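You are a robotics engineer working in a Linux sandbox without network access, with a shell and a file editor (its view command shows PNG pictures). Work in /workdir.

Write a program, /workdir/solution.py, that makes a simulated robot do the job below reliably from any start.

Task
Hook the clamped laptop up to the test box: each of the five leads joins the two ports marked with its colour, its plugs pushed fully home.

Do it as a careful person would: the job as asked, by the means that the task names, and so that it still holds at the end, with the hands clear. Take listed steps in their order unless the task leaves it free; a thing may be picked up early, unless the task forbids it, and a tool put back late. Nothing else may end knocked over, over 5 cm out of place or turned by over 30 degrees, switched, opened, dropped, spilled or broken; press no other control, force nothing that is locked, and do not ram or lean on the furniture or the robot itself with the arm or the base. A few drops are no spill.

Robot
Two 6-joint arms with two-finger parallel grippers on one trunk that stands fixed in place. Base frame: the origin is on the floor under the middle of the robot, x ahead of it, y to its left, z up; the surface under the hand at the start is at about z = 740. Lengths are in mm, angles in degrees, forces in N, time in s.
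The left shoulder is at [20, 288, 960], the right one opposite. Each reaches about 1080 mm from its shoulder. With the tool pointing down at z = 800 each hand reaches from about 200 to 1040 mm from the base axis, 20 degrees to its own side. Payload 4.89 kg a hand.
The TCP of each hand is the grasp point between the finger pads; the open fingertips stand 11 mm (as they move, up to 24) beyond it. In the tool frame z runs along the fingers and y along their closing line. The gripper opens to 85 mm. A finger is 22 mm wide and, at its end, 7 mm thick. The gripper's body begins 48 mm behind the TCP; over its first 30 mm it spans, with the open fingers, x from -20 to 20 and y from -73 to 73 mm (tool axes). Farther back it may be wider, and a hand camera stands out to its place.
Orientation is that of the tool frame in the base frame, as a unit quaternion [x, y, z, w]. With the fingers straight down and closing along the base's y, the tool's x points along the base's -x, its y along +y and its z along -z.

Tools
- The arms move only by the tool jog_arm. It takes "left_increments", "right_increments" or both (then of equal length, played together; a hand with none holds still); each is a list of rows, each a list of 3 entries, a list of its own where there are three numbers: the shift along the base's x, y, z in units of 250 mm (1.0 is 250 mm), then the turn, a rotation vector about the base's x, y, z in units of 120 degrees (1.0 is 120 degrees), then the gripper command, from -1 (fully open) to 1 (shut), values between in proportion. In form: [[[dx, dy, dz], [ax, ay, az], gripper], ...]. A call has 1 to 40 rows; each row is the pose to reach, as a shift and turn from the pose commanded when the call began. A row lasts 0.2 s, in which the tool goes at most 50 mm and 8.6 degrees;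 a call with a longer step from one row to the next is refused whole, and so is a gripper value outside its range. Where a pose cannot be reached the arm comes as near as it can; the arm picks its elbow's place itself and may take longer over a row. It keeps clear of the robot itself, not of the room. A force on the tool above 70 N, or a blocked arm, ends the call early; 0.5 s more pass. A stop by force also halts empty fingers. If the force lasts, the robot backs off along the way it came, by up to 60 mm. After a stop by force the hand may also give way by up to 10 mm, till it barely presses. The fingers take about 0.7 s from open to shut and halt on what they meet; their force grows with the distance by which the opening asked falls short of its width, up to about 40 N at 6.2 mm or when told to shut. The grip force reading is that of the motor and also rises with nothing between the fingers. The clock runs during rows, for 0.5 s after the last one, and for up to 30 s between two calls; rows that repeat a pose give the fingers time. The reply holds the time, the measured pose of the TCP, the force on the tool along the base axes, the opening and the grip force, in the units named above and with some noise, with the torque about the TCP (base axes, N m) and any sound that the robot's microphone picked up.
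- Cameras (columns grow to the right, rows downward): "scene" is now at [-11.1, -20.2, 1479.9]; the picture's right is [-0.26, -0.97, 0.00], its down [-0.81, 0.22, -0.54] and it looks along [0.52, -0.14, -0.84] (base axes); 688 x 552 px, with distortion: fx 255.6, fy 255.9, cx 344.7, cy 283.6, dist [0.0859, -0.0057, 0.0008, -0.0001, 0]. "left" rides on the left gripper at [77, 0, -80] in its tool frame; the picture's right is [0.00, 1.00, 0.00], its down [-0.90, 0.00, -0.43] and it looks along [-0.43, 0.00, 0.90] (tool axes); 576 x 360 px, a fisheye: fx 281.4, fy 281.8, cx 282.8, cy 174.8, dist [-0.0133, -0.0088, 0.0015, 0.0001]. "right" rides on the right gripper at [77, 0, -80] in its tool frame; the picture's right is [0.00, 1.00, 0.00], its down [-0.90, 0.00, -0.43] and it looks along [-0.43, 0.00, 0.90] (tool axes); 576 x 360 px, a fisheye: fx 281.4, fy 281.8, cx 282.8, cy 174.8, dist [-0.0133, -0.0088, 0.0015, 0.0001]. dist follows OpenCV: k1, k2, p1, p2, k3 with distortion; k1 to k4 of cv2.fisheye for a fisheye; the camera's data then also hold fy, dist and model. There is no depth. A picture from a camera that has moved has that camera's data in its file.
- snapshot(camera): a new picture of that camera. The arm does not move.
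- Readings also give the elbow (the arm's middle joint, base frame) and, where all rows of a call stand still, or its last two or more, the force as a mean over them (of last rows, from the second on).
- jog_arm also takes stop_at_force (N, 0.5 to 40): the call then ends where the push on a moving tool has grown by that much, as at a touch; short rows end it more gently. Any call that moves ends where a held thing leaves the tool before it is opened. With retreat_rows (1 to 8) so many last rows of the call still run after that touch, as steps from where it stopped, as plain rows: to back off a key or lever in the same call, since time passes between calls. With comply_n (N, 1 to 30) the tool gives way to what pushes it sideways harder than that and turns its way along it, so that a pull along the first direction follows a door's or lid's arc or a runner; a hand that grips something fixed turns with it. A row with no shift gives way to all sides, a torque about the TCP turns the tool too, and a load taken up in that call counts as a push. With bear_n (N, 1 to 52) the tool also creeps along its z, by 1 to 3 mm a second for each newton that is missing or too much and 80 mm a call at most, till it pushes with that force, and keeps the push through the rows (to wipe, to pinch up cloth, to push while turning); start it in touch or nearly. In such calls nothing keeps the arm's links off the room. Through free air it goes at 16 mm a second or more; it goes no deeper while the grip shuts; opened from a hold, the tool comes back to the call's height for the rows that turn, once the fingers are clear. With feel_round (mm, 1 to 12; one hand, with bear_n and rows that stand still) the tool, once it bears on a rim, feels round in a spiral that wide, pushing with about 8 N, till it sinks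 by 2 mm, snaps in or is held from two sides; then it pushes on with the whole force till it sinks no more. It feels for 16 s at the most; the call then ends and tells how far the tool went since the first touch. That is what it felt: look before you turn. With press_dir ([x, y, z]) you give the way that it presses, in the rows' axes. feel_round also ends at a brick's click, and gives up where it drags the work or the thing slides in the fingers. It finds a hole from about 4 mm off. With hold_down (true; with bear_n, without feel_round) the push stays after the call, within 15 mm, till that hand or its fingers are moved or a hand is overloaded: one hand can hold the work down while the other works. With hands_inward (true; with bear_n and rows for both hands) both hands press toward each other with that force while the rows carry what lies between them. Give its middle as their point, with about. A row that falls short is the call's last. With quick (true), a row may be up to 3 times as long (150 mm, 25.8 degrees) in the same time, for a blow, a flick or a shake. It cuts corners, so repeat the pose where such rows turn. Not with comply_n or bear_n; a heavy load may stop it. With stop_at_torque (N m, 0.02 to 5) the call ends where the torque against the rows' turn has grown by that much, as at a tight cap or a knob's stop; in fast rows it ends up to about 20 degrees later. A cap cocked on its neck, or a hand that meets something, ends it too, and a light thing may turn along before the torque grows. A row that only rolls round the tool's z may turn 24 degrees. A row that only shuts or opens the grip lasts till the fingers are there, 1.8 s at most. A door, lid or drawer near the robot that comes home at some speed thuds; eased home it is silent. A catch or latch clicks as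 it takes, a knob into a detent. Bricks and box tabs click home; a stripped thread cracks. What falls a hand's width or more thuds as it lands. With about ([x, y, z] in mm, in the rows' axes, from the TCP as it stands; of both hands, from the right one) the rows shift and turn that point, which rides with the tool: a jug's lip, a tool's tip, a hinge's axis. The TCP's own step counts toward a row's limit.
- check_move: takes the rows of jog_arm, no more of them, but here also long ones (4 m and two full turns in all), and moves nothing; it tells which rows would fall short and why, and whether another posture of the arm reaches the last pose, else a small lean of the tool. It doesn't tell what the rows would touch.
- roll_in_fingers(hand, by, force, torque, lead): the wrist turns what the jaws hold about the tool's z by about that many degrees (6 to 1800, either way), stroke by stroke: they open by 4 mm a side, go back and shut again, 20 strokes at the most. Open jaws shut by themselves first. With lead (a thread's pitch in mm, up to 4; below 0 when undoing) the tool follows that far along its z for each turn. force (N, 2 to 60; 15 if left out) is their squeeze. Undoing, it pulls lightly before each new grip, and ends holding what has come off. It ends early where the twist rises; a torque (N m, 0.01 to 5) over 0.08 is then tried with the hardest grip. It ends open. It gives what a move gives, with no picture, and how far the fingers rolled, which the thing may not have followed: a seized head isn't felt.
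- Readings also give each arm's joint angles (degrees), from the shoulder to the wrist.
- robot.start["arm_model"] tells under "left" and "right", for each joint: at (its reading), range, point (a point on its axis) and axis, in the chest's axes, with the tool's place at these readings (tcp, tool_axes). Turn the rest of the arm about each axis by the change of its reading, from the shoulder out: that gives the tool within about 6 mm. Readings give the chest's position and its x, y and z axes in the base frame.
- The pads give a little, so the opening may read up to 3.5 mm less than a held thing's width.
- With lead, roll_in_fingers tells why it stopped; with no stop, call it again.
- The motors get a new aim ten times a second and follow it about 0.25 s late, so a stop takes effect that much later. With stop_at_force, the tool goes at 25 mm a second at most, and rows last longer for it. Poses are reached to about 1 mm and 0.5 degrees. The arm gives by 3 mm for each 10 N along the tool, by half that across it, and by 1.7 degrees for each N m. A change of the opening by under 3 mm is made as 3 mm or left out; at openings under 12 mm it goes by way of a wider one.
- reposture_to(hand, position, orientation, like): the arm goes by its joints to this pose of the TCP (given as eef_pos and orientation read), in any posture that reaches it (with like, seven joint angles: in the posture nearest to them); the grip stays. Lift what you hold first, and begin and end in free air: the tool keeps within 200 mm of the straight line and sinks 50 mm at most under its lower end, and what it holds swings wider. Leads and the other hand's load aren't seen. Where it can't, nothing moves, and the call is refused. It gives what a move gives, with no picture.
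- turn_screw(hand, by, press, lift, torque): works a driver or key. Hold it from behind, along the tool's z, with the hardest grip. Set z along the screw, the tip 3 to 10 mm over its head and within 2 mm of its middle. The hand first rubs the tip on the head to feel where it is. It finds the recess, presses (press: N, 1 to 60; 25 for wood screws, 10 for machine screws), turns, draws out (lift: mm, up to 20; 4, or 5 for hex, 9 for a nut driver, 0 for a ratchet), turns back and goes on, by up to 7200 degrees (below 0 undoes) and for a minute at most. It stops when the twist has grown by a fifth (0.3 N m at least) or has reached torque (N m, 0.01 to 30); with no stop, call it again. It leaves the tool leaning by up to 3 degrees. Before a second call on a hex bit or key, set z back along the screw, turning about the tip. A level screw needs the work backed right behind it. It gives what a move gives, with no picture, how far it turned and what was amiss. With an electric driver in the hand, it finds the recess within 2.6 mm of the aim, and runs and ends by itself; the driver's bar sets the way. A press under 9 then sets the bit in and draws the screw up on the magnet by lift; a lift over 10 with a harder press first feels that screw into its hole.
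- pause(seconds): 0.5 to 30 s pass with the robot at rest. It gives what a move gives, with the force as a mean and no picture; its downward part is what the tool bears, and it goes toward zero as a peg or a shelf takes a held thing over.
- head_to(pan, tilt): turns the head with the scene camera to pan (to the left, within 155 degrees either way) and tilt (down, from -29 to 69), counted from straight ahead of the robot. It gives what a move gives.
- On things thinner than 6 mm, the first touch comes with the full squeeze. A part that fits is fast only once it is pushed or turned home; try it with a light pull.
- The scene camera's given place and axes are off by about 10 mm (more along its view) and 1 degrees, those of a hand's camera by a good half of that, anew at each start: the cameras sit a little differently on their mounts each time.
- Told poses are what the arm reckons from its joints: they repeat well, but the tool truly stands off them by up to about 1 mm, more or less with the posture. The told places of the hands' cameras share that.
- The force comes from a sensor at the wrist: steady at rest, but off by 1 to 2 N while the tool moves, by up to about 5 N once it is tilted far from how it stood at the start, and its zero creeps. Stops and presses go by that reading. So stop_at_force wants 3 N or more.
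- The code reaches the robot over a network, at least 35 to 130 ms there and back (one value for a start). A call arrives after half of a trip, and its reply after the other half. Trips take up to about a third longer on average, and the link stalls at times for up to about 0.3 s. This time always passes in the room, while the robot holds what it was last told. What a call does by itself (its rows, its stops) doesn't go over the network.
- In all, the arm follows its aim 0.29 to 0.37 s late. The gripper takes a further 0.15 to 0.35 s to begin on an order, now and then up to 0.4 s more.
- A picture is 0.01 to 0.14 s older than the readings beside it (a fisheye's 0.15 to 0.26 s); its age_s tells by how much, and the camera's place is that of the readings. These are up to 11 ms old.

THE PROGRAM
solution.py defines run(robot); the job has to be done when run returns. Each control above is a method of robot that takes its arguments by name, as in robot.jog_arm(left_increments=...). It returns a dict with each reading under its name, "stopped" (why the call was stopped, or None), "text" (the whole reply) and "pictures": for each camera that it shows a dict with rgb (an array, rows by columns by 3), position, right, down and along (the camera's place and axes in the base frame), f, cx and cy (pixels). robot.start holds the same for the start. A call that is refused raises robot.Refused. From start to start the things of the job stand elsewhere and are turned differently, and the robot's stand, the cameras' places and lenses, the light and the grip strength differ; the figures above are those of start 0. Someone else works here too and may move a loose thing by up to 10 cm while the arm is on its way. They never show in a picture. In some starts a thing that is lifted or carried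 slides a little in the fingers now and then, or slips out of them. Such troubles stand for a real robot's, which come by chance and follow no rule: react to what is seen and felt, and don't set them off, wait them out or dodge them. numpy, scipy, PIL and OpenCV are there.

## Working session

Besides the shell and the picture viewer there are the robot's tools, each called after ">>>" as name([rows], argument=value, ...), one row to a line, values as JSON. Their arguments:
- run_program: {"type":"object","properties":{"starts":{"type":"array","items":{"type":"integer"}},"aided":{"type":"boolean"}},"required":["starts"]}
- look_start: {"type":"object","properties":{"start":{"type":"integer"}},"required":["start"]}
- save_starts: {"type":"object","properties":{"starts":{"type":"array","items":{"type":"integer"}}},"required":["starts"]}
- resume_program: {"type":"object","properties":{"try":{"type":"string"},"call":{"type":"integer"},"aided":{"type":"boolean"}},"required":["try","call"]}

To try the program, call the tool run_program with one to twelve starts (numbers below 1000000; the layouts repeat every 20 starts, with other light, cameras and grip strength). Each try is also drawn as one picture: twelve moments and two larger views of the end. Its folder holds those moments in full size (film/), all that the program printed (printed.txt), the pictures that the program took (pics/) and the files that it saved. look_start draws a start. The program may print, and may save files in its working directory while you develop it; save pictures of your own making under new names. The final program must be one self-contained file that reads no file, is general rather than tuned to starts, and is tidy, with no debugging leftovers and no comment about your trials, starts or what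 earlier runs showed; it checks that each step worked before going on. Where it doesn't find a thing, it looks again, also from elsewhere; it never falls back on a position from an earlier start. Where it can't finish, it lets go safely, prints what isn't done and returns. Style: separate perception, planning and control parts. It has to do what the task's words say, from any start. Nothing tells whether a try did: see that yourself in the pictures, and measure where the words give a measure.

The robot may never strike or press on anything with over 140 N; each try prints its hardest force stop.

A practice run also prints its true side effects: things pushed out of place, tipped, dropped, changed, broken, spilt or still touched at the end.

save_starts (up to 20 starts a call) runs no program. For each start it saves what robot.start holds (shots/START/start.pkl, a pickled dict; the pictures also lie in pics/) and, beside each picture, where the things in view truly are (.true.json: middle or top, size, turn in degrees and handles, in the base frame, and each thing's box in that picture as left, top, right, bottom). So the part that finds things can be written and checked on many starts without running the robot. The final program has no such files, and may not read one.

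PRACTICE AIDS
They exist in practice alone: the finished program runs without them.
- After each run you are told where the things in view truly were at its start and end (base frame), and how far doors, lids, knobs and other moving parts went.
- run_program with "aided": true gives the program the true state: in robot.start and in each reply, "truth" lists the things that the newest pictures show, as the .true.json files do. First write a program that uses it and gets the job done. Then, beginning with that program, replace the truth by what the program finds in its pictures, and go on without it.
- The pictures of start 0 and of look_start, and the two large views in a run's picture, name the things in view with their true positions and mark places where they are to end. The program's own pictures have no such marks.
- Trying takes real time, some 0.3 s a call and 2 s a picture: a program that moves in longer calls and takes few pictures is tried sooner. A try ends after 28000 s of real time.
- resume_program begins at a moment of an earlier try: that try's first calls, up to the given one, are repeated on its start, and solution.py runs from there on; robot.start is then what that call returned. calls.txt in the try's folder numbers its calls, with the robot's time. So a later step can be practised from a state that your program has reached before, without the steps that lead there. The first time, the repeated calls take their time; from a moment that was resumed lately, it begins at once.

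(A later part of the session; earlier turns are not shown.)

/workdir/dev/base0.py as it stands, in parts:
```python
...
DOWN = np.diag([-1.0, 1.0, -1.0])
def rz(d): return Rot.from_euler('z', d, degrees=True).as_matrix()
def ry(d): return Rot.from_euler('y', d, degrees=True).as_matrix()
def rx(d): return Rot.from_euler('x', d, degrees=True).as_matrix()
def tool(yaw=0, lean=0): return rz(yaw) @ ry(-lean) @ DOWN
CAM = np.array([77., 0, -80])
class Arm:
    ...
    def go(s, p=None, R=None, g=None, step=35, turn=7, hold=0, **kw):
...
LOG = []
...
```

>>> run_program(starts=[0], aided=true)

```text
start 0: the program ran to its end; ended at 56 s after 41 calls; force stops 0; side effects: none; picture: runs/003_start0/film.png
truly, at the start (base frame, mm): black power lead middle [367.0, -383.0, 743.0]; black power plug middle [318.0, -230.0, 745.0], turned 26.0 degrees; black power plug middle [275.0, -251.0, 745.0], turned 26.0 degrees; yellow network lead middle [482.0, 127.0, 743.0]; yellow network plug middle [516.0, -35.0, 746.0], turned 171.0 degrees; yellow network plug middle [469.0, -27.0, 746.0], turned 171.0 degrees; blue video lead middle [533.0, -372.0, 743.0]; blue video plug middle [480.0, -222.0, 745.0], turned 28.0 degrees; blue video plug middle [437.0, -244.0, 745.0], turned 28.0 degrees; red data lead middle [295.0, 50.0, 744.0]; red data plug middle [286.0, -110.0, 744.0], turned 165.0 degrees; red data plug middle [239.0, -99.0, 744.0], turned 166.0 degrees; green sound lead middle [340.0, 81.0, 742.0]; green sound plug middle [427.0, -56.0, 745.0], turned -156.0 degrees; green sound plug middle [383.0, -76.0, 745.0], turned -156.0 degrees
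truly, at the end (base frame, mm): black power lead middle [367.0, -383.0, 743.0]; black power plug middle [318.0, -230.0, 745.0], turned 26.0 degrees; black power plug middle [275.0, -251.0, 745.0], turned 26.0 degrees; yellow network lead middle [482.0, 127.0, 743.0]; yellow network plug middle [516.0, -35.0, 746.0], turned 171.0 degrees; yellow network plug middle [469.0, -27.0, 746.0], turned 171.0 degrees; blue video lead middle [533.0, -372.0, 743.0]; blue video plug middle [480.0, -222.0, 745.0], turned 28.0 degrees; blue video plug middle [437.0, -244.0, 745.0], turned 28.0 degrees; red data lead middle [295.0, 50.0, 744.0]; red data plug middle [286.0, -110.0, 744.0], turned 165.0 degrees; red data plug middle [239.0, -99.0, 744.0], turned 166.0 degrees; green sound lead middle [340.0, 81.0, 742.0]; green sound plug middle [427.0, -56.0, 745.0], turned -156.0 degrees; green sound plug middle [383.0, -76.0, 745.0], turned -156.0 degrees
0.001, -0.001]
left_force: [0.1, 0.1, 0.6]
left_mean force: [0.3, -0.22, 0.17]
left_moment: [-0.01, 0.02, 0.0]
left_opening: 85.1
left_gripper_force: 0.0
left_joint angles: [55.2, 29.7, 0.0, 113.2, 142.8, 90.2, -49.9]
left_elbow: [173.9, 243.0, 1329.0]
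right_eef_pos: [480.0, -400.2, 999.3]
right_orientation: [0.002, 1.0, -0.001, -0.001]
right_force: [0.7, -0.2, -0.3]
right_mean force: [0.73, -0.22, -0.02]
right_moment: [0.04, 0.09, 0.0]
right_opening: 85.1
right_gripper_force: 0.2
right_joint angles: [-15.8, -9.2, 0.0, 119.9, 110.6, 90.1, -15.6]
right_elbow: [-4.1, -395.1, 1379.0]
left joints allow a turn about the tool's z of: [120.0, -220.0]
chest position: [-0.0, 0.0, 960.2]
chest axes: [[1.0, 0.0, 0.0], [0.0, 1.0, 0.0], [0.0, 0.0, 1.0]]
head pan, tilt: [-15.1, 57.4]
time_s: 49.0
left_eef_pos: [450.5, 300.3, 1000.2]
left_orientation: [-0.001, 1.0, 0.0, 0.001]
left_force: [0.4, -0.1, 0.2]
left_mean force: [0.02, -0.25, 0.0]
left_moment: [0.02, 0.06, -0.01]
left_opening: 85.1
left_gripper_force: 0.0
left_joint angles: [-2.1, -11.2, 0.0, 121.3, 110.2, 90.0, -2.1]
left_elbow: [-23.0, 409.9, 1377.0]
right_eef_pos: [457.6, -233.1, 774.7]
right_orientation: [0.858, -0.514, 0.0, -0.001]
right_force: [0.5, 0.0, 0.1]
right_mean force: [0.82, -0.03, -0.31]
right_moment: [0.02, 0.06, 0.01]
right_opening: 85.1
right_gripper_force: 0.0
right_joint angles: [7.4, 18.5, 0.0, 133.6, 152.2, 90.0, -110.6]
right_elbow: [192.9, -396.0, 1362.9]
right joints allow a turn about the tool's z of: [280.0, -60.0]
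chest position: [-0.0, 0.0, 960.2]
chest axes: [[1.0, 0.0, 0.0], [0.0, 1.0, 0.0], [0.0, 0.0, 1.0]]
head pan, tilt: [-15.1, 57.4]
time_s: 54.0
left_eef_pos: [450.5, 300.2, 1000.2]
left_orientation: [0.0, 1.0, 0.0, 0.001]
left_force: [-0.1, -0.8, 0.0]
left_mean force: [-0.12, -0.77, 0.2]
left_moment: [0.11, -0.01, -0.01]
left_opening: 85.1
left_gripper_force: 0.1
left_joint angles: [-2.1, -11.2, 0.0, 121.3, 110.2, 90.0, -2.1]
left_elbow: [-23.0, 409.9, 1376.8]
right_eef_pos: [295.5, -240.6, 775.1]
right_orientation: [0.848, -0.529, -0.001, 0.0]
right_force: [0.6, -0.8, 0.4]
right_mean force: [1.19, -0.35, 0.03]
right_moment: [0.13, 0.1, 0.03]
right_opening: 85.1
right_gripper_force: 0.0
right_joint angles: [10.3, 3.5, 0.0, 155.8, 159.2, 89.9, -105.8]
right_elbow: [83.9, -408.1, 1384.0]
right joints allow a turn about the tool's z of: [280.0, -70.0]
chest position: [0.1, 0.0, 960.2]
chest axes: [[1.0, 0.0, 0.0], [0.0, 1.0, 0.0], [0.0, 0.0, 1.0]]
head pan, tilt: [-15.1, 57.4]
```

```bash
cd /workdir; ls -R runs/003_start0 | head -80; cat runs/003_start0/calls.txt | head -50; grep -v '^\(chest\|head\)' runs/003_start0/printed.txt | cut -c1-400 | head -60
```

```text
runs/003_start0:
calls.txt
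film
film.png
log.pkl
pics
printed.txt
solution.py

runs/003_start0/film:
00_0s.png
01_6s.png
02_11s.png
03_17s.png
04_26s.png
05_31s.png
06_31s.png
07_36s.png
08_43s.png
09_49s.png
10_54s.png
11_56s.png

runs/003_start0/pics:
000_left.json
000_left.png
000_right.json
000_right.png
000_scene.json
000_scene.png
002_left.json
002_left.png
004_left.json
004_left.png
007_left.json
007_left.png
009_left.json
009_left.png
014_right.json
014_right.png
016_right.json
016_right.png
019_right.json
019_right.png
021_right.json
021_right.png
027_left.json
027_left.png
032_left.json
032_left.png
037_left.json
037_left.png
044_right.json
044_right.png
049_right.json
049_right.png
1 2.3 s jog_arm
2 2.3 s snapshot
3 4.2 s jog_arm
4 4.2 s snapshot
5 5.7 s jog_arm
6 5.7 s snapshot
7 7.2 s jog_arm
8 7.2 s snapshot
9 8.7 s jog_arm
10 10.9 s jog_arm
11 13.6 s jog_arm
12 13.7 s snapshot
13 15.5 s jog_arm
14 15.6 s snapshot
15 17.0 s jog_arm
16 17.1 s snapshot
17 18.5 s jog_arm
18 18.6 s snapshot
19 20.0 s jog_arm
20 21.9 s jog_arm
21 25.6 s jog_arm
22 27.4 s jog_arm
23 27.5 s snapshot
24 29.0 s jog_arm
25 30.6 s jog_arm
26 32.5 s jog_arm
27 32.5 s snapshot
28 34.0 s jog_arm
29 35.8 s jog_arm
30 37.7 s jog_arm
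31 37.7 s snapshot
32 39.2 s jog_arm
33 43.0 s jog_arm
34 47.1 s jog_arm
35 49.0 s jog_arm
36 49.0 s snapshot
37 50.5 s jog_arm
38 52.1 s jog_arm
39 54.0 s jog_arm
40 54.0 s snapshot
41 55.5 s jog_arm
[{'name': 'black power lead', 'centre': [367.0, -383.0, 743.0], 'corners': [[285.0, -272.0, 745.0], [402.0, -495.0, 742.0], [436.0, -474.0, 742.0], [329.0, -250.0, 745.0]], 'top_z': 746.0}, {'name': 'black power plug', 'centre': [318.0, -230.0, 745.0], 'size': [11.0, 11.0, 50.0], 'yaw': 26.0, 'tilt': 90, 'foot_top_z': [740.0, 751.0]}, {'name': 'black power plug', 'centre': [275.0, -251.0, 745.0], 
time_s: 2.3
left_eef_pos: [480.2, 64.6, 900.8]
left_orientation: [-0.001, 0.985, 0.002, 0.174]
left_force: [-2.1, 0.6, 0.0]
left_mean force: [-2.06, 0.53, 0.21]
left_moment: [-0.08, -0.27, -0.03]
left_opening: 85.1
left_gripper_force: 0.1
left_joint angles: [30.7, 13.2, 0.0, 121.4, 151.9, 100.2, 29.3]
left_elbow: [140.1, 364.2, 1373.9]
right_eef_pos: [652.0, -319.8, 1089.3]
right_orientation: [-0.001, 1.0, 0.0, 0.0]
right_force: [0.0, -0.2, 0.2]
right_mean force: [-0.09, -0.11, 0.09]
right_moment: [0.02, -0.01, 0.0]
right_opening: 85.1
right_gripper_force: 0.0
right_joint angles: [-3.3, 13.0, 0.0, 83.3, 96.3, 90.0, -3.4]
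right_elbow: [156.0, -419.0, 1374.0]
left joints allow a turn about the tool's z of: [200.0, -140.0]
taken dict_keys(['stopped', 'text', 'taken', 'truth', 'pictures'])
time_s: 4.2
left_eef_pos: [519.8, 129.4, 799.7]
left_orientation: [-0.001, 0.985, 0.001, 0.173]
left_force: [-2.3, 0.4, 0.2]
left_mean force: [-1.97, 0.63, 0.08]
left_moment: [-0.07, -0.28, -0.01]
left_opening: 85.1
left_gripper_force: 0.0
left_joint angles: [21.3, 25.5, 0.0, 127.2, 171.3, 97.3, 20.3]
left_elbow: [228.0, 346.8, 1343.8]
right_eef_pos: [652.1, -319.8, 1089.3]
right_orientation: [-0.001, 1.0, 0.0, 0.0]
right_force: [0.8, -0.2, 0.0]
right_mean force: [0.72, 0.1, 0.08]
right_moment: [0.03, 0.09, 0.02]
right_opening: 85.1
right_gripper_force: 0.1
right_joint angles: [-3.3, 13.0, 0.0, 83.3, 96.3, 90.0, -3.4]
right_elbow: [156.0, -418.2, 1374.0]
left joints allow a turn about the tool's z of: [190.0, -150.0]
time_s: 5.7
left_eef_pos: [519.9, 64.9, 800.1]
left_orientation: [-0.001, 0.985, 0.002, 0.174]
left_force: [-2.0, 0.7, 0.7]
left_mean force: [-2.0, 0.28, 0.16]
left_moment: [-0.1, -0.21, -0.04]
left_opening: 85.1
left_gripper_force: 0.1
left_joint angles: [28.4, 28.6, 0.0, 120.3, 166.5, 99.5, 27.0]
left_elbow: [236.0, 317.0, 1332.9]
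right_eef_pos: [652.0, -320.0, 1089.4]
right_orientation: [-0.001, 1.0, 0.0, 0.0]
right_force: [0.7, 0.3, -0.1]
right_mean force: [0.56, 0.26, 0.05]
right_moment: [-0.04, 0.1, 0.01]
right_opening: 85.1
right_gripper_force: 0.0
right_joint angles: [-3.3, 13.0, 0.0, 83.3, 96.3, 90.0, -3.4]
```

View /workdir/runs/003_start0/film.png

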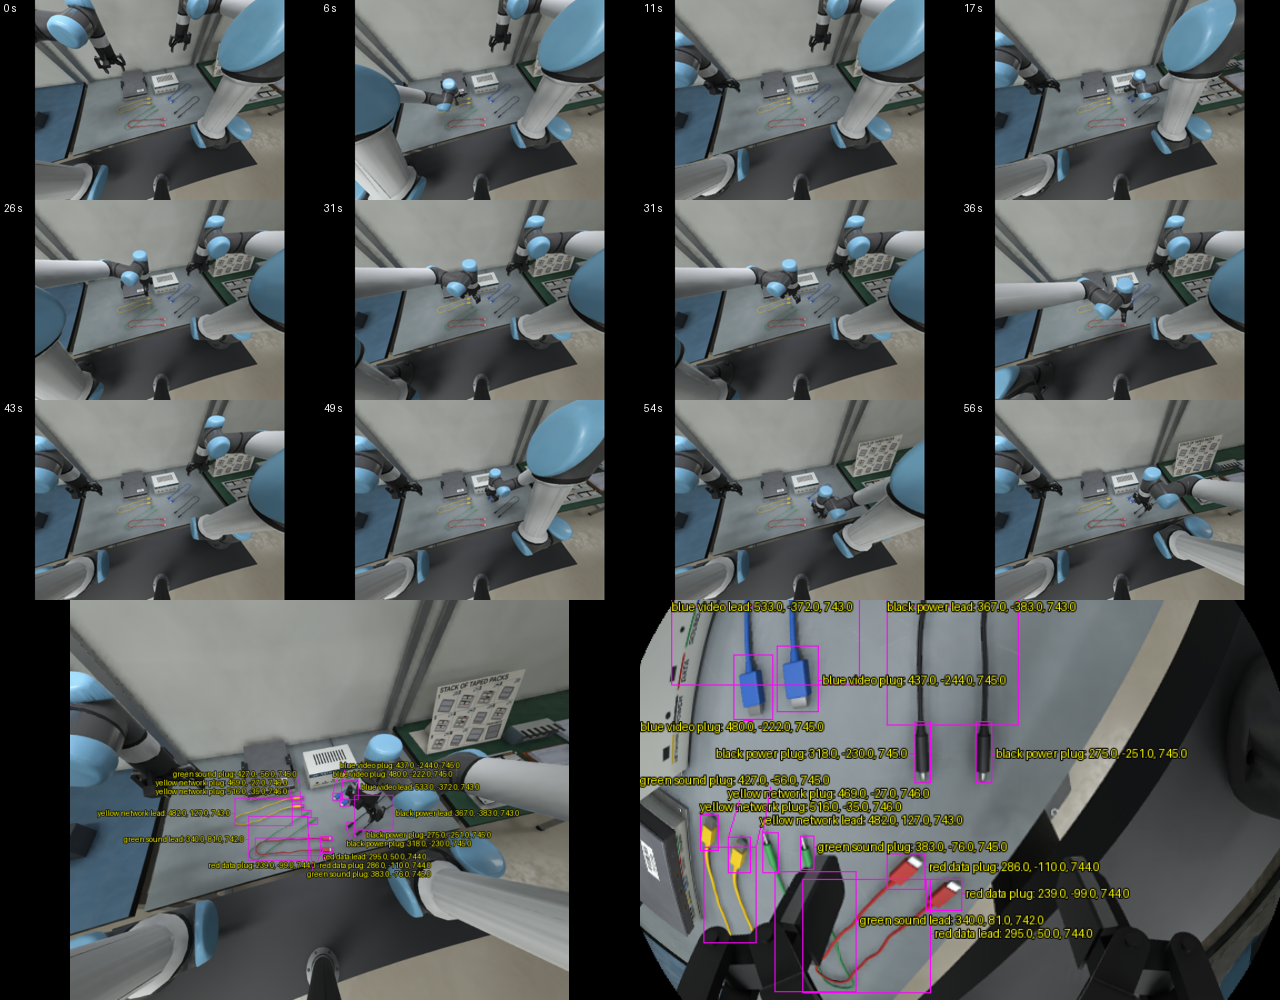

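```bash
cd /workdir; cat > tmp/v.py <<'E'
import sys, cv2, numpy as np
# v.py out cols scale files...   (rotated by 180)
out, cols, sc = sys.argv[1], int(sys.argv[2]), float(sys.argv[3])
ims=[]
for f in sys.argv[4:]:
    im=cv2.imread(f)
    if 'scene' not in f: im=im[::-1,::-1]
    im=cv2.resize(im,None,fx=sc,fy=sc,interpolation=cv2.INTER_CUBIC)
    cv2.putText(im,f.split('/')[-1],(5,18),0,.55,(0,255,255),1); ims.append(im)
while len(ims)%cols: ims.append(ims[0]*0)
cv2.imwrite(out,np.vstack([np.hstack(ims[i:i+cols]) for i in range(0,len(ims),cols)]))
E
P=runs/003_start0/pics; python3 tmp/v.py tmp/a.png 2 1.5 $P/002_left.png $P/007_left.png $P/014_right.png $P/019_right.png;  python3 tmp/v.py tmp/b.png 2 1.5 $P/027_left.png $P/032_left.png $P/037_left.png $P/044_right.png $P/049_right.png
```

```text
(no output)
```

View /workdir/tmp/a.png

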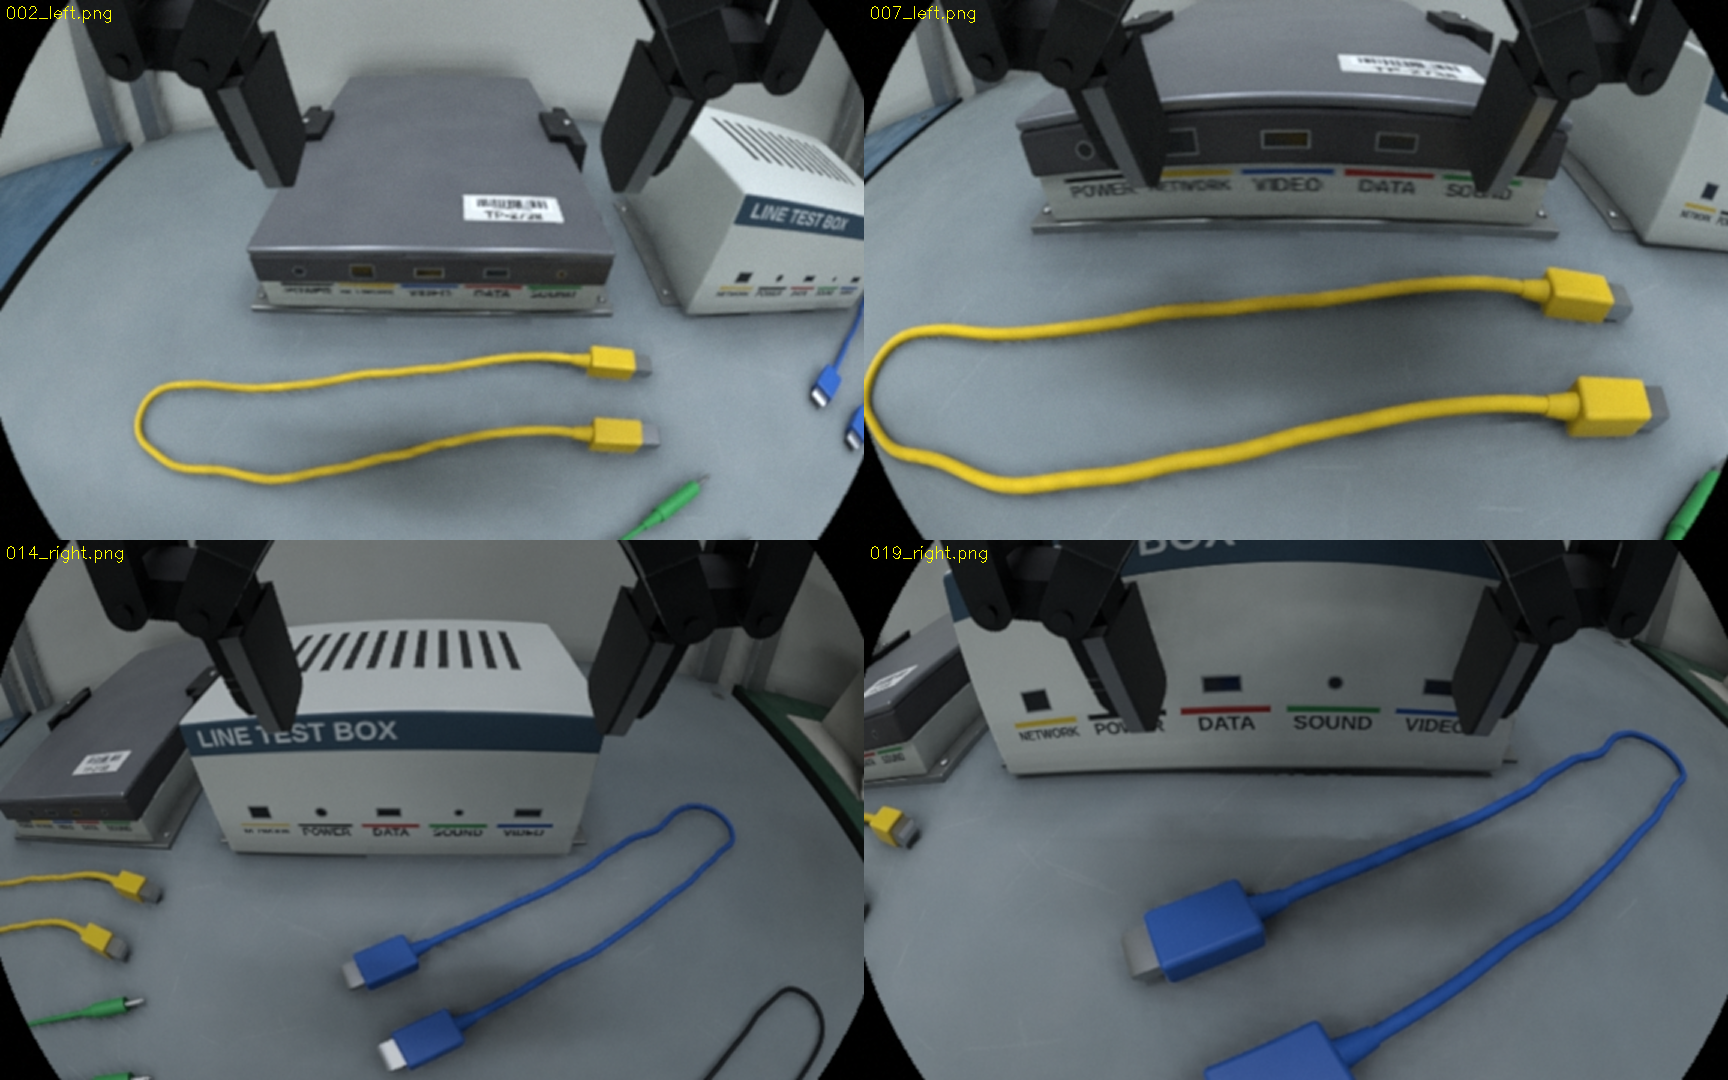

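View /workdir/tmp/b.png

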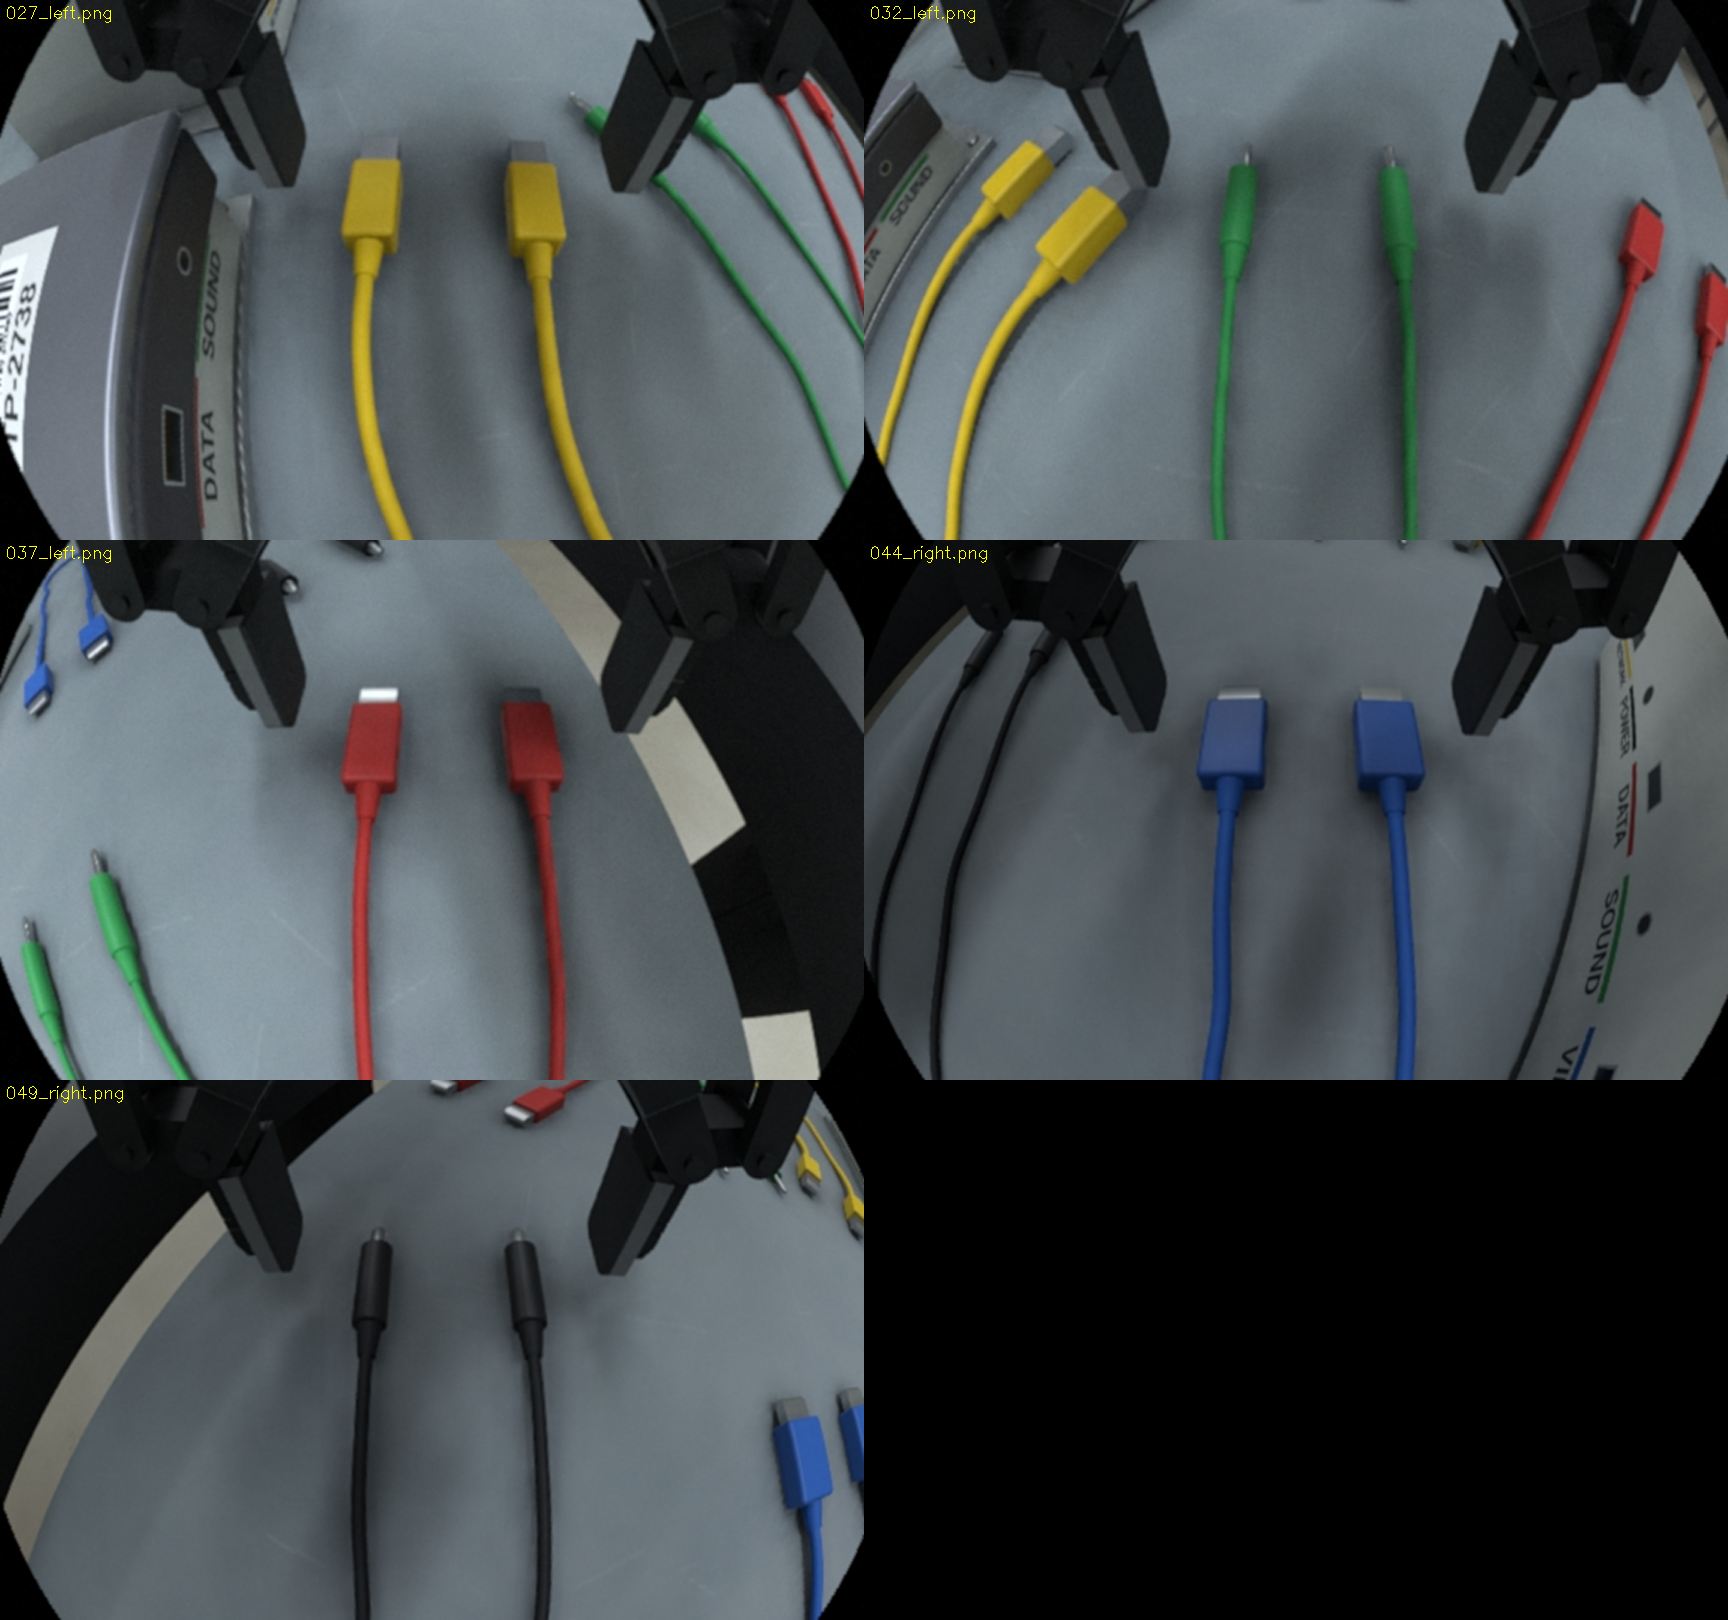

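```bash
cd /workdir; cat > tmp/c1.py <<'E'
import pickle, numpy as np
from scipy.spatial.transform import Rotation as Rot
np.set_printoptions(precision=3,suppress=True)
for s in range(8):
    d=pickle.load(open(f'shots/{s}/start.pkl','rb'))
    for side in ('left','right'):
        p=d['pictures'][side]; R=Rot.from_quat(d[side+'_orientation']).as_matrix()
        print(s,side,R.T@(p['position']-d[side+'_eef_pos']),R.T@p['along'],R.T@p['right'],p['f'],p['cx'],p['cy'],p['dist'])
L=pickle.load(open('runs/003_start0/log.pkl','rb'))
for tag,cam,r in L:
    p=r['pictures'][cam]; print(tag,cam,r['taken'],p['position'],p['along'],p['right'],p['age_s'])
E
python3 tmp/c1.py; grep -E '^(left|right)_(eef_pos|orient)' runs/003_start0/printed.txt | head -40
```

```text
0 left [ 75.6   0.4 -81.1] [-0.43   0.001  0.903] [ 0.002  1.    -0.001] 281.4 282.8 174.8 [-0.013 -0.009  0.002  0.   ]
0 right [ 77.098   0.854 -79.9  ] [-0.43   0.001  0.903] [ 0.001  1.    -0.001] 281.4 282.8 174.8 [-0.013 -0.009  0.002  0.   ]
1 left [ 75.7   0.3 -81.1] [-0.43  -0.     0.903] [0.001 1.    0.001] 281.4 282.8 174.8 [-0.013 -0.009  0.002  0.   ]
1 right [ 76.9   1.  -80. ] [-0.43  -0.     0.903] [0.001 1.    0.001] 281.4 282.8 174.8 [-0.013 -0.009  0.002  0.   ]
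2 left [ 75.938   0.4   -81.152] [-0.43   0.     0.903] [0.001 1.    0.   ] 281.4 282.8 174.8 [-0.013 -0.009  0.002  0.   ]
2 right [ 77.1   0.8 -80.2] [-0.432  0.     0.902] [-0.     1.    -0.001] 281.4 282.8 174.8 [-0.013 -0.009  0.002  0.   ]
3 left [ 75.8   0.5 -80.9] [-0.43  -0.001  0.903] [-0.001  1.     0.   ] 281.4 282.8 174.8 [-0.013 -0.009  0.002  0.   ]
3 right [ 77.002   0.946 -80.   ] [-0.43  -0.001  0.903] [-0.     1.     0.001] 281.4 282.8 174.8 [-0.013 -0.009  0.002  0.   ]
4 left [ 75.638   0.6   -80.951] [-0.43  -0.     0.903] [0. 1. 0.] 281.4 282.8 174.8 [-0.013 -0.009  0.002  0.   ]
4 right [ 77.2   1.  -80.2] [-0.43   0.     0.903] [ 0.001  1.    -0.   ] 281.4 282.8 174.8 [-0.013 -0.009  0.002  0.   ]
5 left [ 76.      0.152 -80.8  ] [-0.43  -0.001  0.903] [-0.001  1.     0.001] 281.4 282.8 174.8 [-0.013 -0.009  0.002  0.   ]
5 right [ 76.998   1.254 -80.1  ] [-0.43  -0.001  0.903] [-0.001  1.     0.001] 281.4 282.8 174.8 [-0.013 -0.009  0.002  0.   ]
6 left [ 75.6   0.5 -81.1] [-0.43  -0.002  0.903] [-0.001  1.     0.002] 281.4 282.8 174.8 [-0.013 -0.009  0.002  0.   ]
6 right [ 77.398   0.895 -79.902] [-0.431 -0.002  0.903] [-0.001  1.     0.002] 281.4 282.8 174.8 [-0.013 -0.009  0.002  0.   ]
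7 left [ 75.699   0.351 -80.8  ] [-0.43  -0.002  0.903] [-0.     1.     0.002] 281.4 282.8 174.8 [-0.013 -0.009  0.002  0.   ]
7 right [ 76.9   0.6 -79.9] [-0.43  -0.     0.902] [0.002 1.    0.001] 281.4 282.8 174.8 [-0.013 -0.009  0.002  0.   ]
far left  [381.   64.5 950.7] [ 0.713  0.006 -0.702] [-0.005  1.     0.003] 0.214
near left  [420.9 129.5 849.9] [ 0.712  0.005 -0.702] [-0.004  1.     0.003] 0.225
near left  [421.   64.8 850.4] [ 0.712  0.005 -0.702] [-0.004  1.     0.004] 0.203
near left  [420.9  -0.8 850.4] [ 0.712  0.005 -0.702] [-0.004  1.     0.003] 0.214
far right  [ 380.1 -249.9  948.7] [ 0.713  0.005 -0.701] [-0.002  1.     0.005] 0.23
near right  [ 420.  -190.   849.1] [ 0.713  0.005 -0.701] [-0.002  1.     0.005] 0.208
near right  [ 419.8 -249.8  848.8] [ 0.713  0.005 -0.701] [-0.002  1.     0.005] 0.209
near right  [ 420.  -309.8  849.1] [ 0.713  0.005 -0.701] [-0.002  1.     0.005] 0.22
plug left  [503.9  43.4 856.2] [-0.062 -0.422 -0.904] [ 0.989 -0.151  0.003] 0.209
plug left  [374.7   3.2 855.9] [ 0.176 -0.39  -0.904] [0.913 0.408 0.001] 0.212
plug left  [282.5 -32.3 855.9] [-0.11  -0.412 -0.904] [ 0.966 -0.26   0.   ] 0.212
plug right  [ 492.9 -301.5  854.9] [-0.202  0.381 -0.902] [-0.882 -0.471 -0.002] 0.211
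plug right  [ 328.8 -310.1  855. ] [-0.193  0.388 -0.901] [-0.897 -0.441  0.002] 0.211
left_eef_pos: [480.2, 64.6, 900.8]
left_orientation: [-0.001, 0.985, 0.002, 0.174]
right_eef_pos: [652.0, -319.8, 1089.3]
right_orientation: [-0.001, 1.0, 0.0, 0.0]
left_eef_pos: [519.8, 129.4, 799.7]
left_orientation: [-0.001, 0.985, 0.001, 0.173]
right_eef_pos: [652.1, -319.8, 1089.3]
right_orientation: [-0.001, 1.0, 0.0, 0.0]
left_eef_pos: [519.9, 64.9, 800.1]
left_orientation: [-0.001, 0.985, 0.002, 0.174]
right_eef_pos: [652.0, -320.0, 1089.4]
right_orientation: [-0.001, 1.0, 0.0, 0.0]
left_eef_pos: [519.8, -0.5, 799.9]
left_orientation: [-0.001, 0.985, 0.002, 0.173]
right_eef_pos: [651.7, -320.3, 1089.1]
right_orientation: [-0.001, 1.0, 0.0, 0.0]
left_eef_pos: [480.2, 314.7, 1000.3]
left_orientation: [-0.001, 1.0, 0.001, 0.0]
right_eef_pos: [479.8, -250.4, 899.5]
right_orientation: [0.0, 0.985, 0.002, 0.174]
left_eef_pos: [480.5, 314.8, 1000.3]
left_orientation: [-0.001, 1.0, 0.001, 0.0]
right_eef_pos: [519.7, -190.6, 799.9]
right_orientation: [0.0, 0.985, 0.002, 0.174]
left_eef_pos: [480.5, 314.5, 1000.3]
left_orientation: [-0.001, 1.0, 0.001, 0.0]
right_eef_pos: [519.7, -250.2, 800.1]
right_orientation: [0.0, 0.985, 0.003, 0.174]
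left_eef_pos: [480.4, 314.7, 1000.3]
left_orientation: [-0.001, 1.0, 0.001, 0.0]
right_eef_pos: [519.6, -310.3, 799.9]
right_orientation: [0.0, 0.985, 0.003, 0.174]
left_eef_pos: [492.1, -31.4, 775.2]
left_orientation: [0.759, 0.651, 0.003, 0.0]
right_eef_pos: [480.0, -400.1, 999.3]
right_orientation: [0.002, 1.0, -0.001, -0.001]
left_eef_pos: [405.4, -66.0, 774.9]
left_orientation: [0.545, 0.839, 0.001, 0.0]
right_eef_pos: [480.0, -400.1, 999.3]
right_orientation: [0.002, 1.0, -0.001, -0.001]
```

```bash
cd /workdir; cat >> dev/base0.py <<'E'
def look_pose(T, yaw, lean, dist, roll=0, below=0):
    R = rz(yaw) @ ry(-lean) @ rx(roll) @ DOWN
    a = np.radians(25.5 - below)
    d = R @ np.array([-np.sin(a), 0, np.cos(a)])
    return np.array(T) - dist*d - R @ CAM, R
def shot2(robot, A, tag):
    r = robot.snapshot(camera=A.side)
    LOG.append((tag, A.side, r['pictures'][A.side], {k: v for k, v in A.last.items() if k not in ('pictures','text')}))
    pickle.dump(LOG, open('log.pkl', 'wb'))
    return r
E
cat dev/base0.py > solution.py; cat >> solution.py <<'E'
VIEWS = [(0,20,230,0),(35,20,220,0),(-35,20,220,0),(0,40,230,0),(0,5,230,0),(0,25,200,20),(0,25,200,-20),(0,25,170,0),(25,35,200,-10),(-25,35,200,10)]
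def run(robot):
    L, R = Arm(robot,'left'), Arm(robot,'right')
    R.go([480,-500,1000], tool(0,0))
    for A in (L,R):
        for name,T in (('laptop',(562,65,778)),('box',(556,-250,778))):
            for v in VIEWS:
                p,Q = look_pose(T,*v)
                r = A.go(p,Q,hold=3); print(name, v, p.round(1), r[A.side+'_eef_pos'], r[A.side+'_joint angles'])
                shot2(robot, A, name)
            for dy in (-80,-40,0,40,80):
                r = A.go([T[0]-40,T[1]+dy,800], tool(0,20), hold=3)
                shot2(robot, A, name+'_near')
            A.go([450,T[1],900])
        for g in (-0.5,0,0.4,0.6,1,-1):
            A.go(g=g,hold=6); shot2(robot, A, 'fingers')
        A.go([480,500 if A is L else -500,1000], tool(0,0))
E
```

```text
(no output)
```

>>> run_program(starts=[0])

```text
start 0: the program ran to its end; ended at 186 s after 151 calls; force stops 0; side effects: none; picture: runs/004_start0/film.png
truly, at the start (base frame, mm): black power lead middle [367.0, -383.0, 743.0]; black power plug middle [318.0, -230.0, 745.0], turned 26.0 degrees; black power plug middle [275.0, -251.0, 745.0], turned 26.0 degrees; yellow network lead middle [482.0, 127.0, 743.0]; yellow network plug middle [516.0, -35.0, 746.0], turned 171.0 degrees; yellow network plug middle [469.0, -27.0, 746.0], turned 171.0 degrees; blue video lead middle [533.0, -372.0, 743.0]; blue video plug middle [480.0, -222.0, 745.0], turned 28.0 degrees; blue video plug middle [437.0, -244.0, 745.0], turned 28.0 degrees; red data lead middle [295.0, 50.0, 744.0]; red data plug middle [286.0, -110.0, 744.0], turned 165.0 degrees; red data plug middle [239.0, -99.0, 744.0], turned 166.0 degrees; green sound lead middle [340.0, 81.0, 742.0]; green sound plug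 middle [427.0, -56.0, 745.0], turned -156.0 degrees; green sound plug middle [383.0, -76.0, 745.0], turned -156.0 degrees
truly, at the end (base frame, mm): black power lead middle [367.0, -383.0, 743.0]; black power plug middle [318.0, -230.0, 745.0], turned 26.0 degrees; black power plug middle [275.0, -251.0, 745.0], turned 26.0 degrees; yellow network lead middle [482.0, 127.0, 743.0]; yellow network plug middle [516.0, -35.0, 746.0], turned 171.0 degrees; yellow network plug middle [469.0, -27.0, 746.0], turned 171.0 degrees; blue video lead middle [533.0, -372.0, 743.0]; blue video plug middle [480.0, -222.0, 745.0], turned 28.0 degrees; blue video plug middle [437.0, -244.0, 745.0], turned 28.0 degrees; red data lead middle [295.0, 50.0, 744.0]; red data plug middle [286.0, -110.0, 744.0], turned 165.0 degrees; red data plug middle [239.0, -99.0, 744.0], turned 166.0 degrees; green sound lead middle [340.0, 81.0, 742.0]; green sound plug middle [427.0, -56.0, 745.0], turned -156.0 degrees; green sound plug middle [383.0, -76.0, 745.0], turned -156.0 degrees; label feeder middle [501.0, 820.0, 777.0], turned -90.0 degrees
846.2] [528.8, -250.7, 845.8] [51.3, 48.9, 0.0, 72.1, 137.4, 109.3, 48.2]
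box (25, 35, 200, -10) [ 490.4 -261.3  853.9] [490.6, -261.4, 854.1] [57.5, 49.6, 0.0, 73.7, 140.2, 122.6, 74.5]
box (-25, 35, 200, 10) [ 490.4 -238.7  853.9] [490.9, -238.8, 854.1] [54.6, 45.1, 0.0, 85.4, 157.0, 115.3, 26.9]
laptop (0, 20, 230, 0) [497.7  65.  890.4] [496.9, 65.0, 890.1] [41.0, 26.2, 0.0, 103.4, 144.8, 103.0, 39.5]
laptop (35, 20, 220, 0) [515.1  32.2 883.4] [515.6, 31.8, 883.2] [32.4, 23.4, 0.0, 110.8, 154.3, 89.1, -2.5]
laptop (-35, 20, 220, 0) [515.1  97.8 883.4] [514.5, 97.0, 883.3] [44.3, 34.2, 0.0, 87.7, 125.7, 109.7, 78.9]
laptop (0, 40, 230, 0) [463.1  65.  861.6] [462.5, 64.7, 861.6] [48.7, 31.2, 0.0, 114.8, 175.0, 118.7, 41.1]
laptop (0, 5, 230, 0) [528.9  65.  903.2] [529.0, 64.5, 903.2] [35.5, 29.0, 0.0, 90.6, 123.6, 92.9, 35.5]
laptop (0, 25, 200, 20) [513.8  30.6 859.8] [513.1, 30.2, 859.6] [30.8, 26.7, 0.0, 119.5, 177.4, 85.0, 27.9]
laptop (0, 25, 200, -20) [513.8  99.4 859.8] [513.3, 99.6, 859.8] [48.2, 38.9, 0.0, 86.2, 125.6, 121.4, 52.8]
laptop (0, 25, 170, 0) [534.4  65.  846.2] [534.4, 65.2, 845.9] [40.0, 33.2, 0.0, 103.3, 156.3, 106.0, 37.5]
laptop (25, 35, 200, -10) [496.4  53.7 853.9] [496.0, 53.3, 853.7] [42.7, 31.3, 0.0, 115.0, 177.3, 109.9, 15.7]
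laptop (-25, 35, 200, 10) [496.4  76.3 853.9] [496.3, 76.0, 853.9] [47.2, 33.8, 0.0, 106.7, 163.4, 118.8, 63.0]
box (0, 20, 230, 0) [ 491.7 -250.   890.4] [491.5, -250.1, 889.9] [5.7, 2.5, 0.0, 137.6, 160.0, 91.8, 5.4]
box (35, 20, 220, 0) [ 509.1 -282.8  883.4] [509.0, -283.0, 883.4] [-6.7, 2.6, 0.0, 137.3, 155.0, 77.0, -40.0]
box (-35, 20, 220, 0) [ 509.1 -217.2  883.4] [508.9, -217.4, 883.1] [16.2, 10.1, 0.0, 127.5, 150.4, 105.4, 49.5]
box (0, 40, 230, 0) [ 457.1 -250.   861.6] [456.7, -250.2, 861.6] [8.0, 15.8, 0.0, 153.9, 209.4, 95.0, 6.2]
box (0, 5, 230, 0) [ 522.9 -250.   903.2] [523.2, -250.3, 903.2] [4.4, 6.7, 0.0, 122.3, 133.9, 90.2, 4.4]
box (0, 25, 200, 20) [ 507.8 -284.4  859.8] [507.7, -284.5, 859.9] [-13.6, 7.6, 0.0, 145.2, 172.5, 64.9, -13.4]
box (0, 25, 200, -20) [ 507.8 -215.6  859.8] [508.0, -215.8, 859.6] [22.0, 16.8, 0.0, 130.0, 162.5, 117.6, 22.7]
box (0, 25, 170, 0) [ 528.4 -250.   846.2] [528.2, -249.7, 846.1] [5.6, 14.8, 0.0, 137.7, 177.5, 92.3, 5.0]
box (25, 35, 200, -10) [ 490.4 -261.3  853.9] [490.2, -261.2, 854.1] [1.1, 15.2, 0.0, 150.2, 201.4, 86.1, -19.3]
box (-25, 35, 200, 10) [ 490.4 -238.7  853.9] [490.3, -238.4, 854.1] [12.6, 17.2, 0.0, 145.4, 197.3, 102.1, 30.5]
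```

```bash
cd /workdir; cat > dev/geo.py <<'E'
import numpy as np, cv2
from scipy.spatial.transform import Rotation as Rot
def rz(d): return Rot.from_euler('z', d, degrees=True).as_matrix()
class Cam:
    def __init__(s,p,m=np.zeros(6)):
        s.p=p; R=np.array([p['right'],p['down'],p['along']]).T
        u,_,vt=np.linalg.svd(R); R=u@vt
        s.pos=np.array(p['position'])+R@m[:3]; s.R=R@Rot.from_rotvec(m[3:],degrees=True).as_matrix()
    def project(s,P):
        X=(np.asarray(P,float)-s.pos)@s.R; p=s.p
        r=np.hypot(X[...,0],X[...,1])+1e-9; th=np.arctan2(r,X[...,2]); k=p['dist']; t2=th*th
        d=th*(1+t2*(k[0]+t2*(k[1]+t2*(k[2]+t2*k[3]))))/r
        return np.stack([p['cx']+p['f']*d*X[...,0],p['cy']+p['fy']*d*X[...,1]],-1)
    def ray(s,uv):
        uv=np.asarray(uv,float); p=s.p; k=p['dist']
        a=(uv[...,0]-p['cx'])/p['f']; b=(uv[...,1]-p['cy'])/p['fy']; d=np.hypot(a,b)+1e-12; th=d.copy()
        for _ in range(8):
            t2=th*th; th=d/(1+t2*(k[0]+t2*(k[1]+t2*(k[2]+t2*k[3]))))
        return np.stack([np.sin(th)*a/d,np.sin(th)*b/d,np.cos(th)],-1)@s.R.T
    def sample(s,P,img=None):
        uv=s.project(P).astype('f4'); img=s.p['rgb'] if img is None else img
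        return cv2.remap(img,uv[...,0],uv[...,1],cv2.INTER_CUBIC)
def panel(cam,x,y,z,yaw=0,w=120,lo=-45,hi=20,res=.2):
    U,V=np.meshgrid(np.arange(-w,w+1e-6,res),np.arange(hi,lo-1e-6,-res))
    P=np.stack([0*U,-U,V],-1)@rz(yaw).T+[x,y,z]
    return cam.sample(P)
E
cat > tmp/c2.py <<'E'
import sys; sys.path.insert(0,'dev')
from geo import *; import pickle
L=pickle.load(open('runs/004_start0/log.pkl','rb'))
for name,T in (('laptop',(562,65,778)),('box',(556,-250,778))):
    ims=[panel(Cam(p),*T,res=.35,lo=-40,hi=20)[...,::-1] for t,s,p,r in L if t.startswith(name) and s=='left'][:14]
    cv2.imwrite(f'tmp/{name}.png',np.hstack([np.vstack(ims[:7]),np.vstack(ims[7:])]))
E
python3 tmp/c2.py
```

```text
(no output)
```

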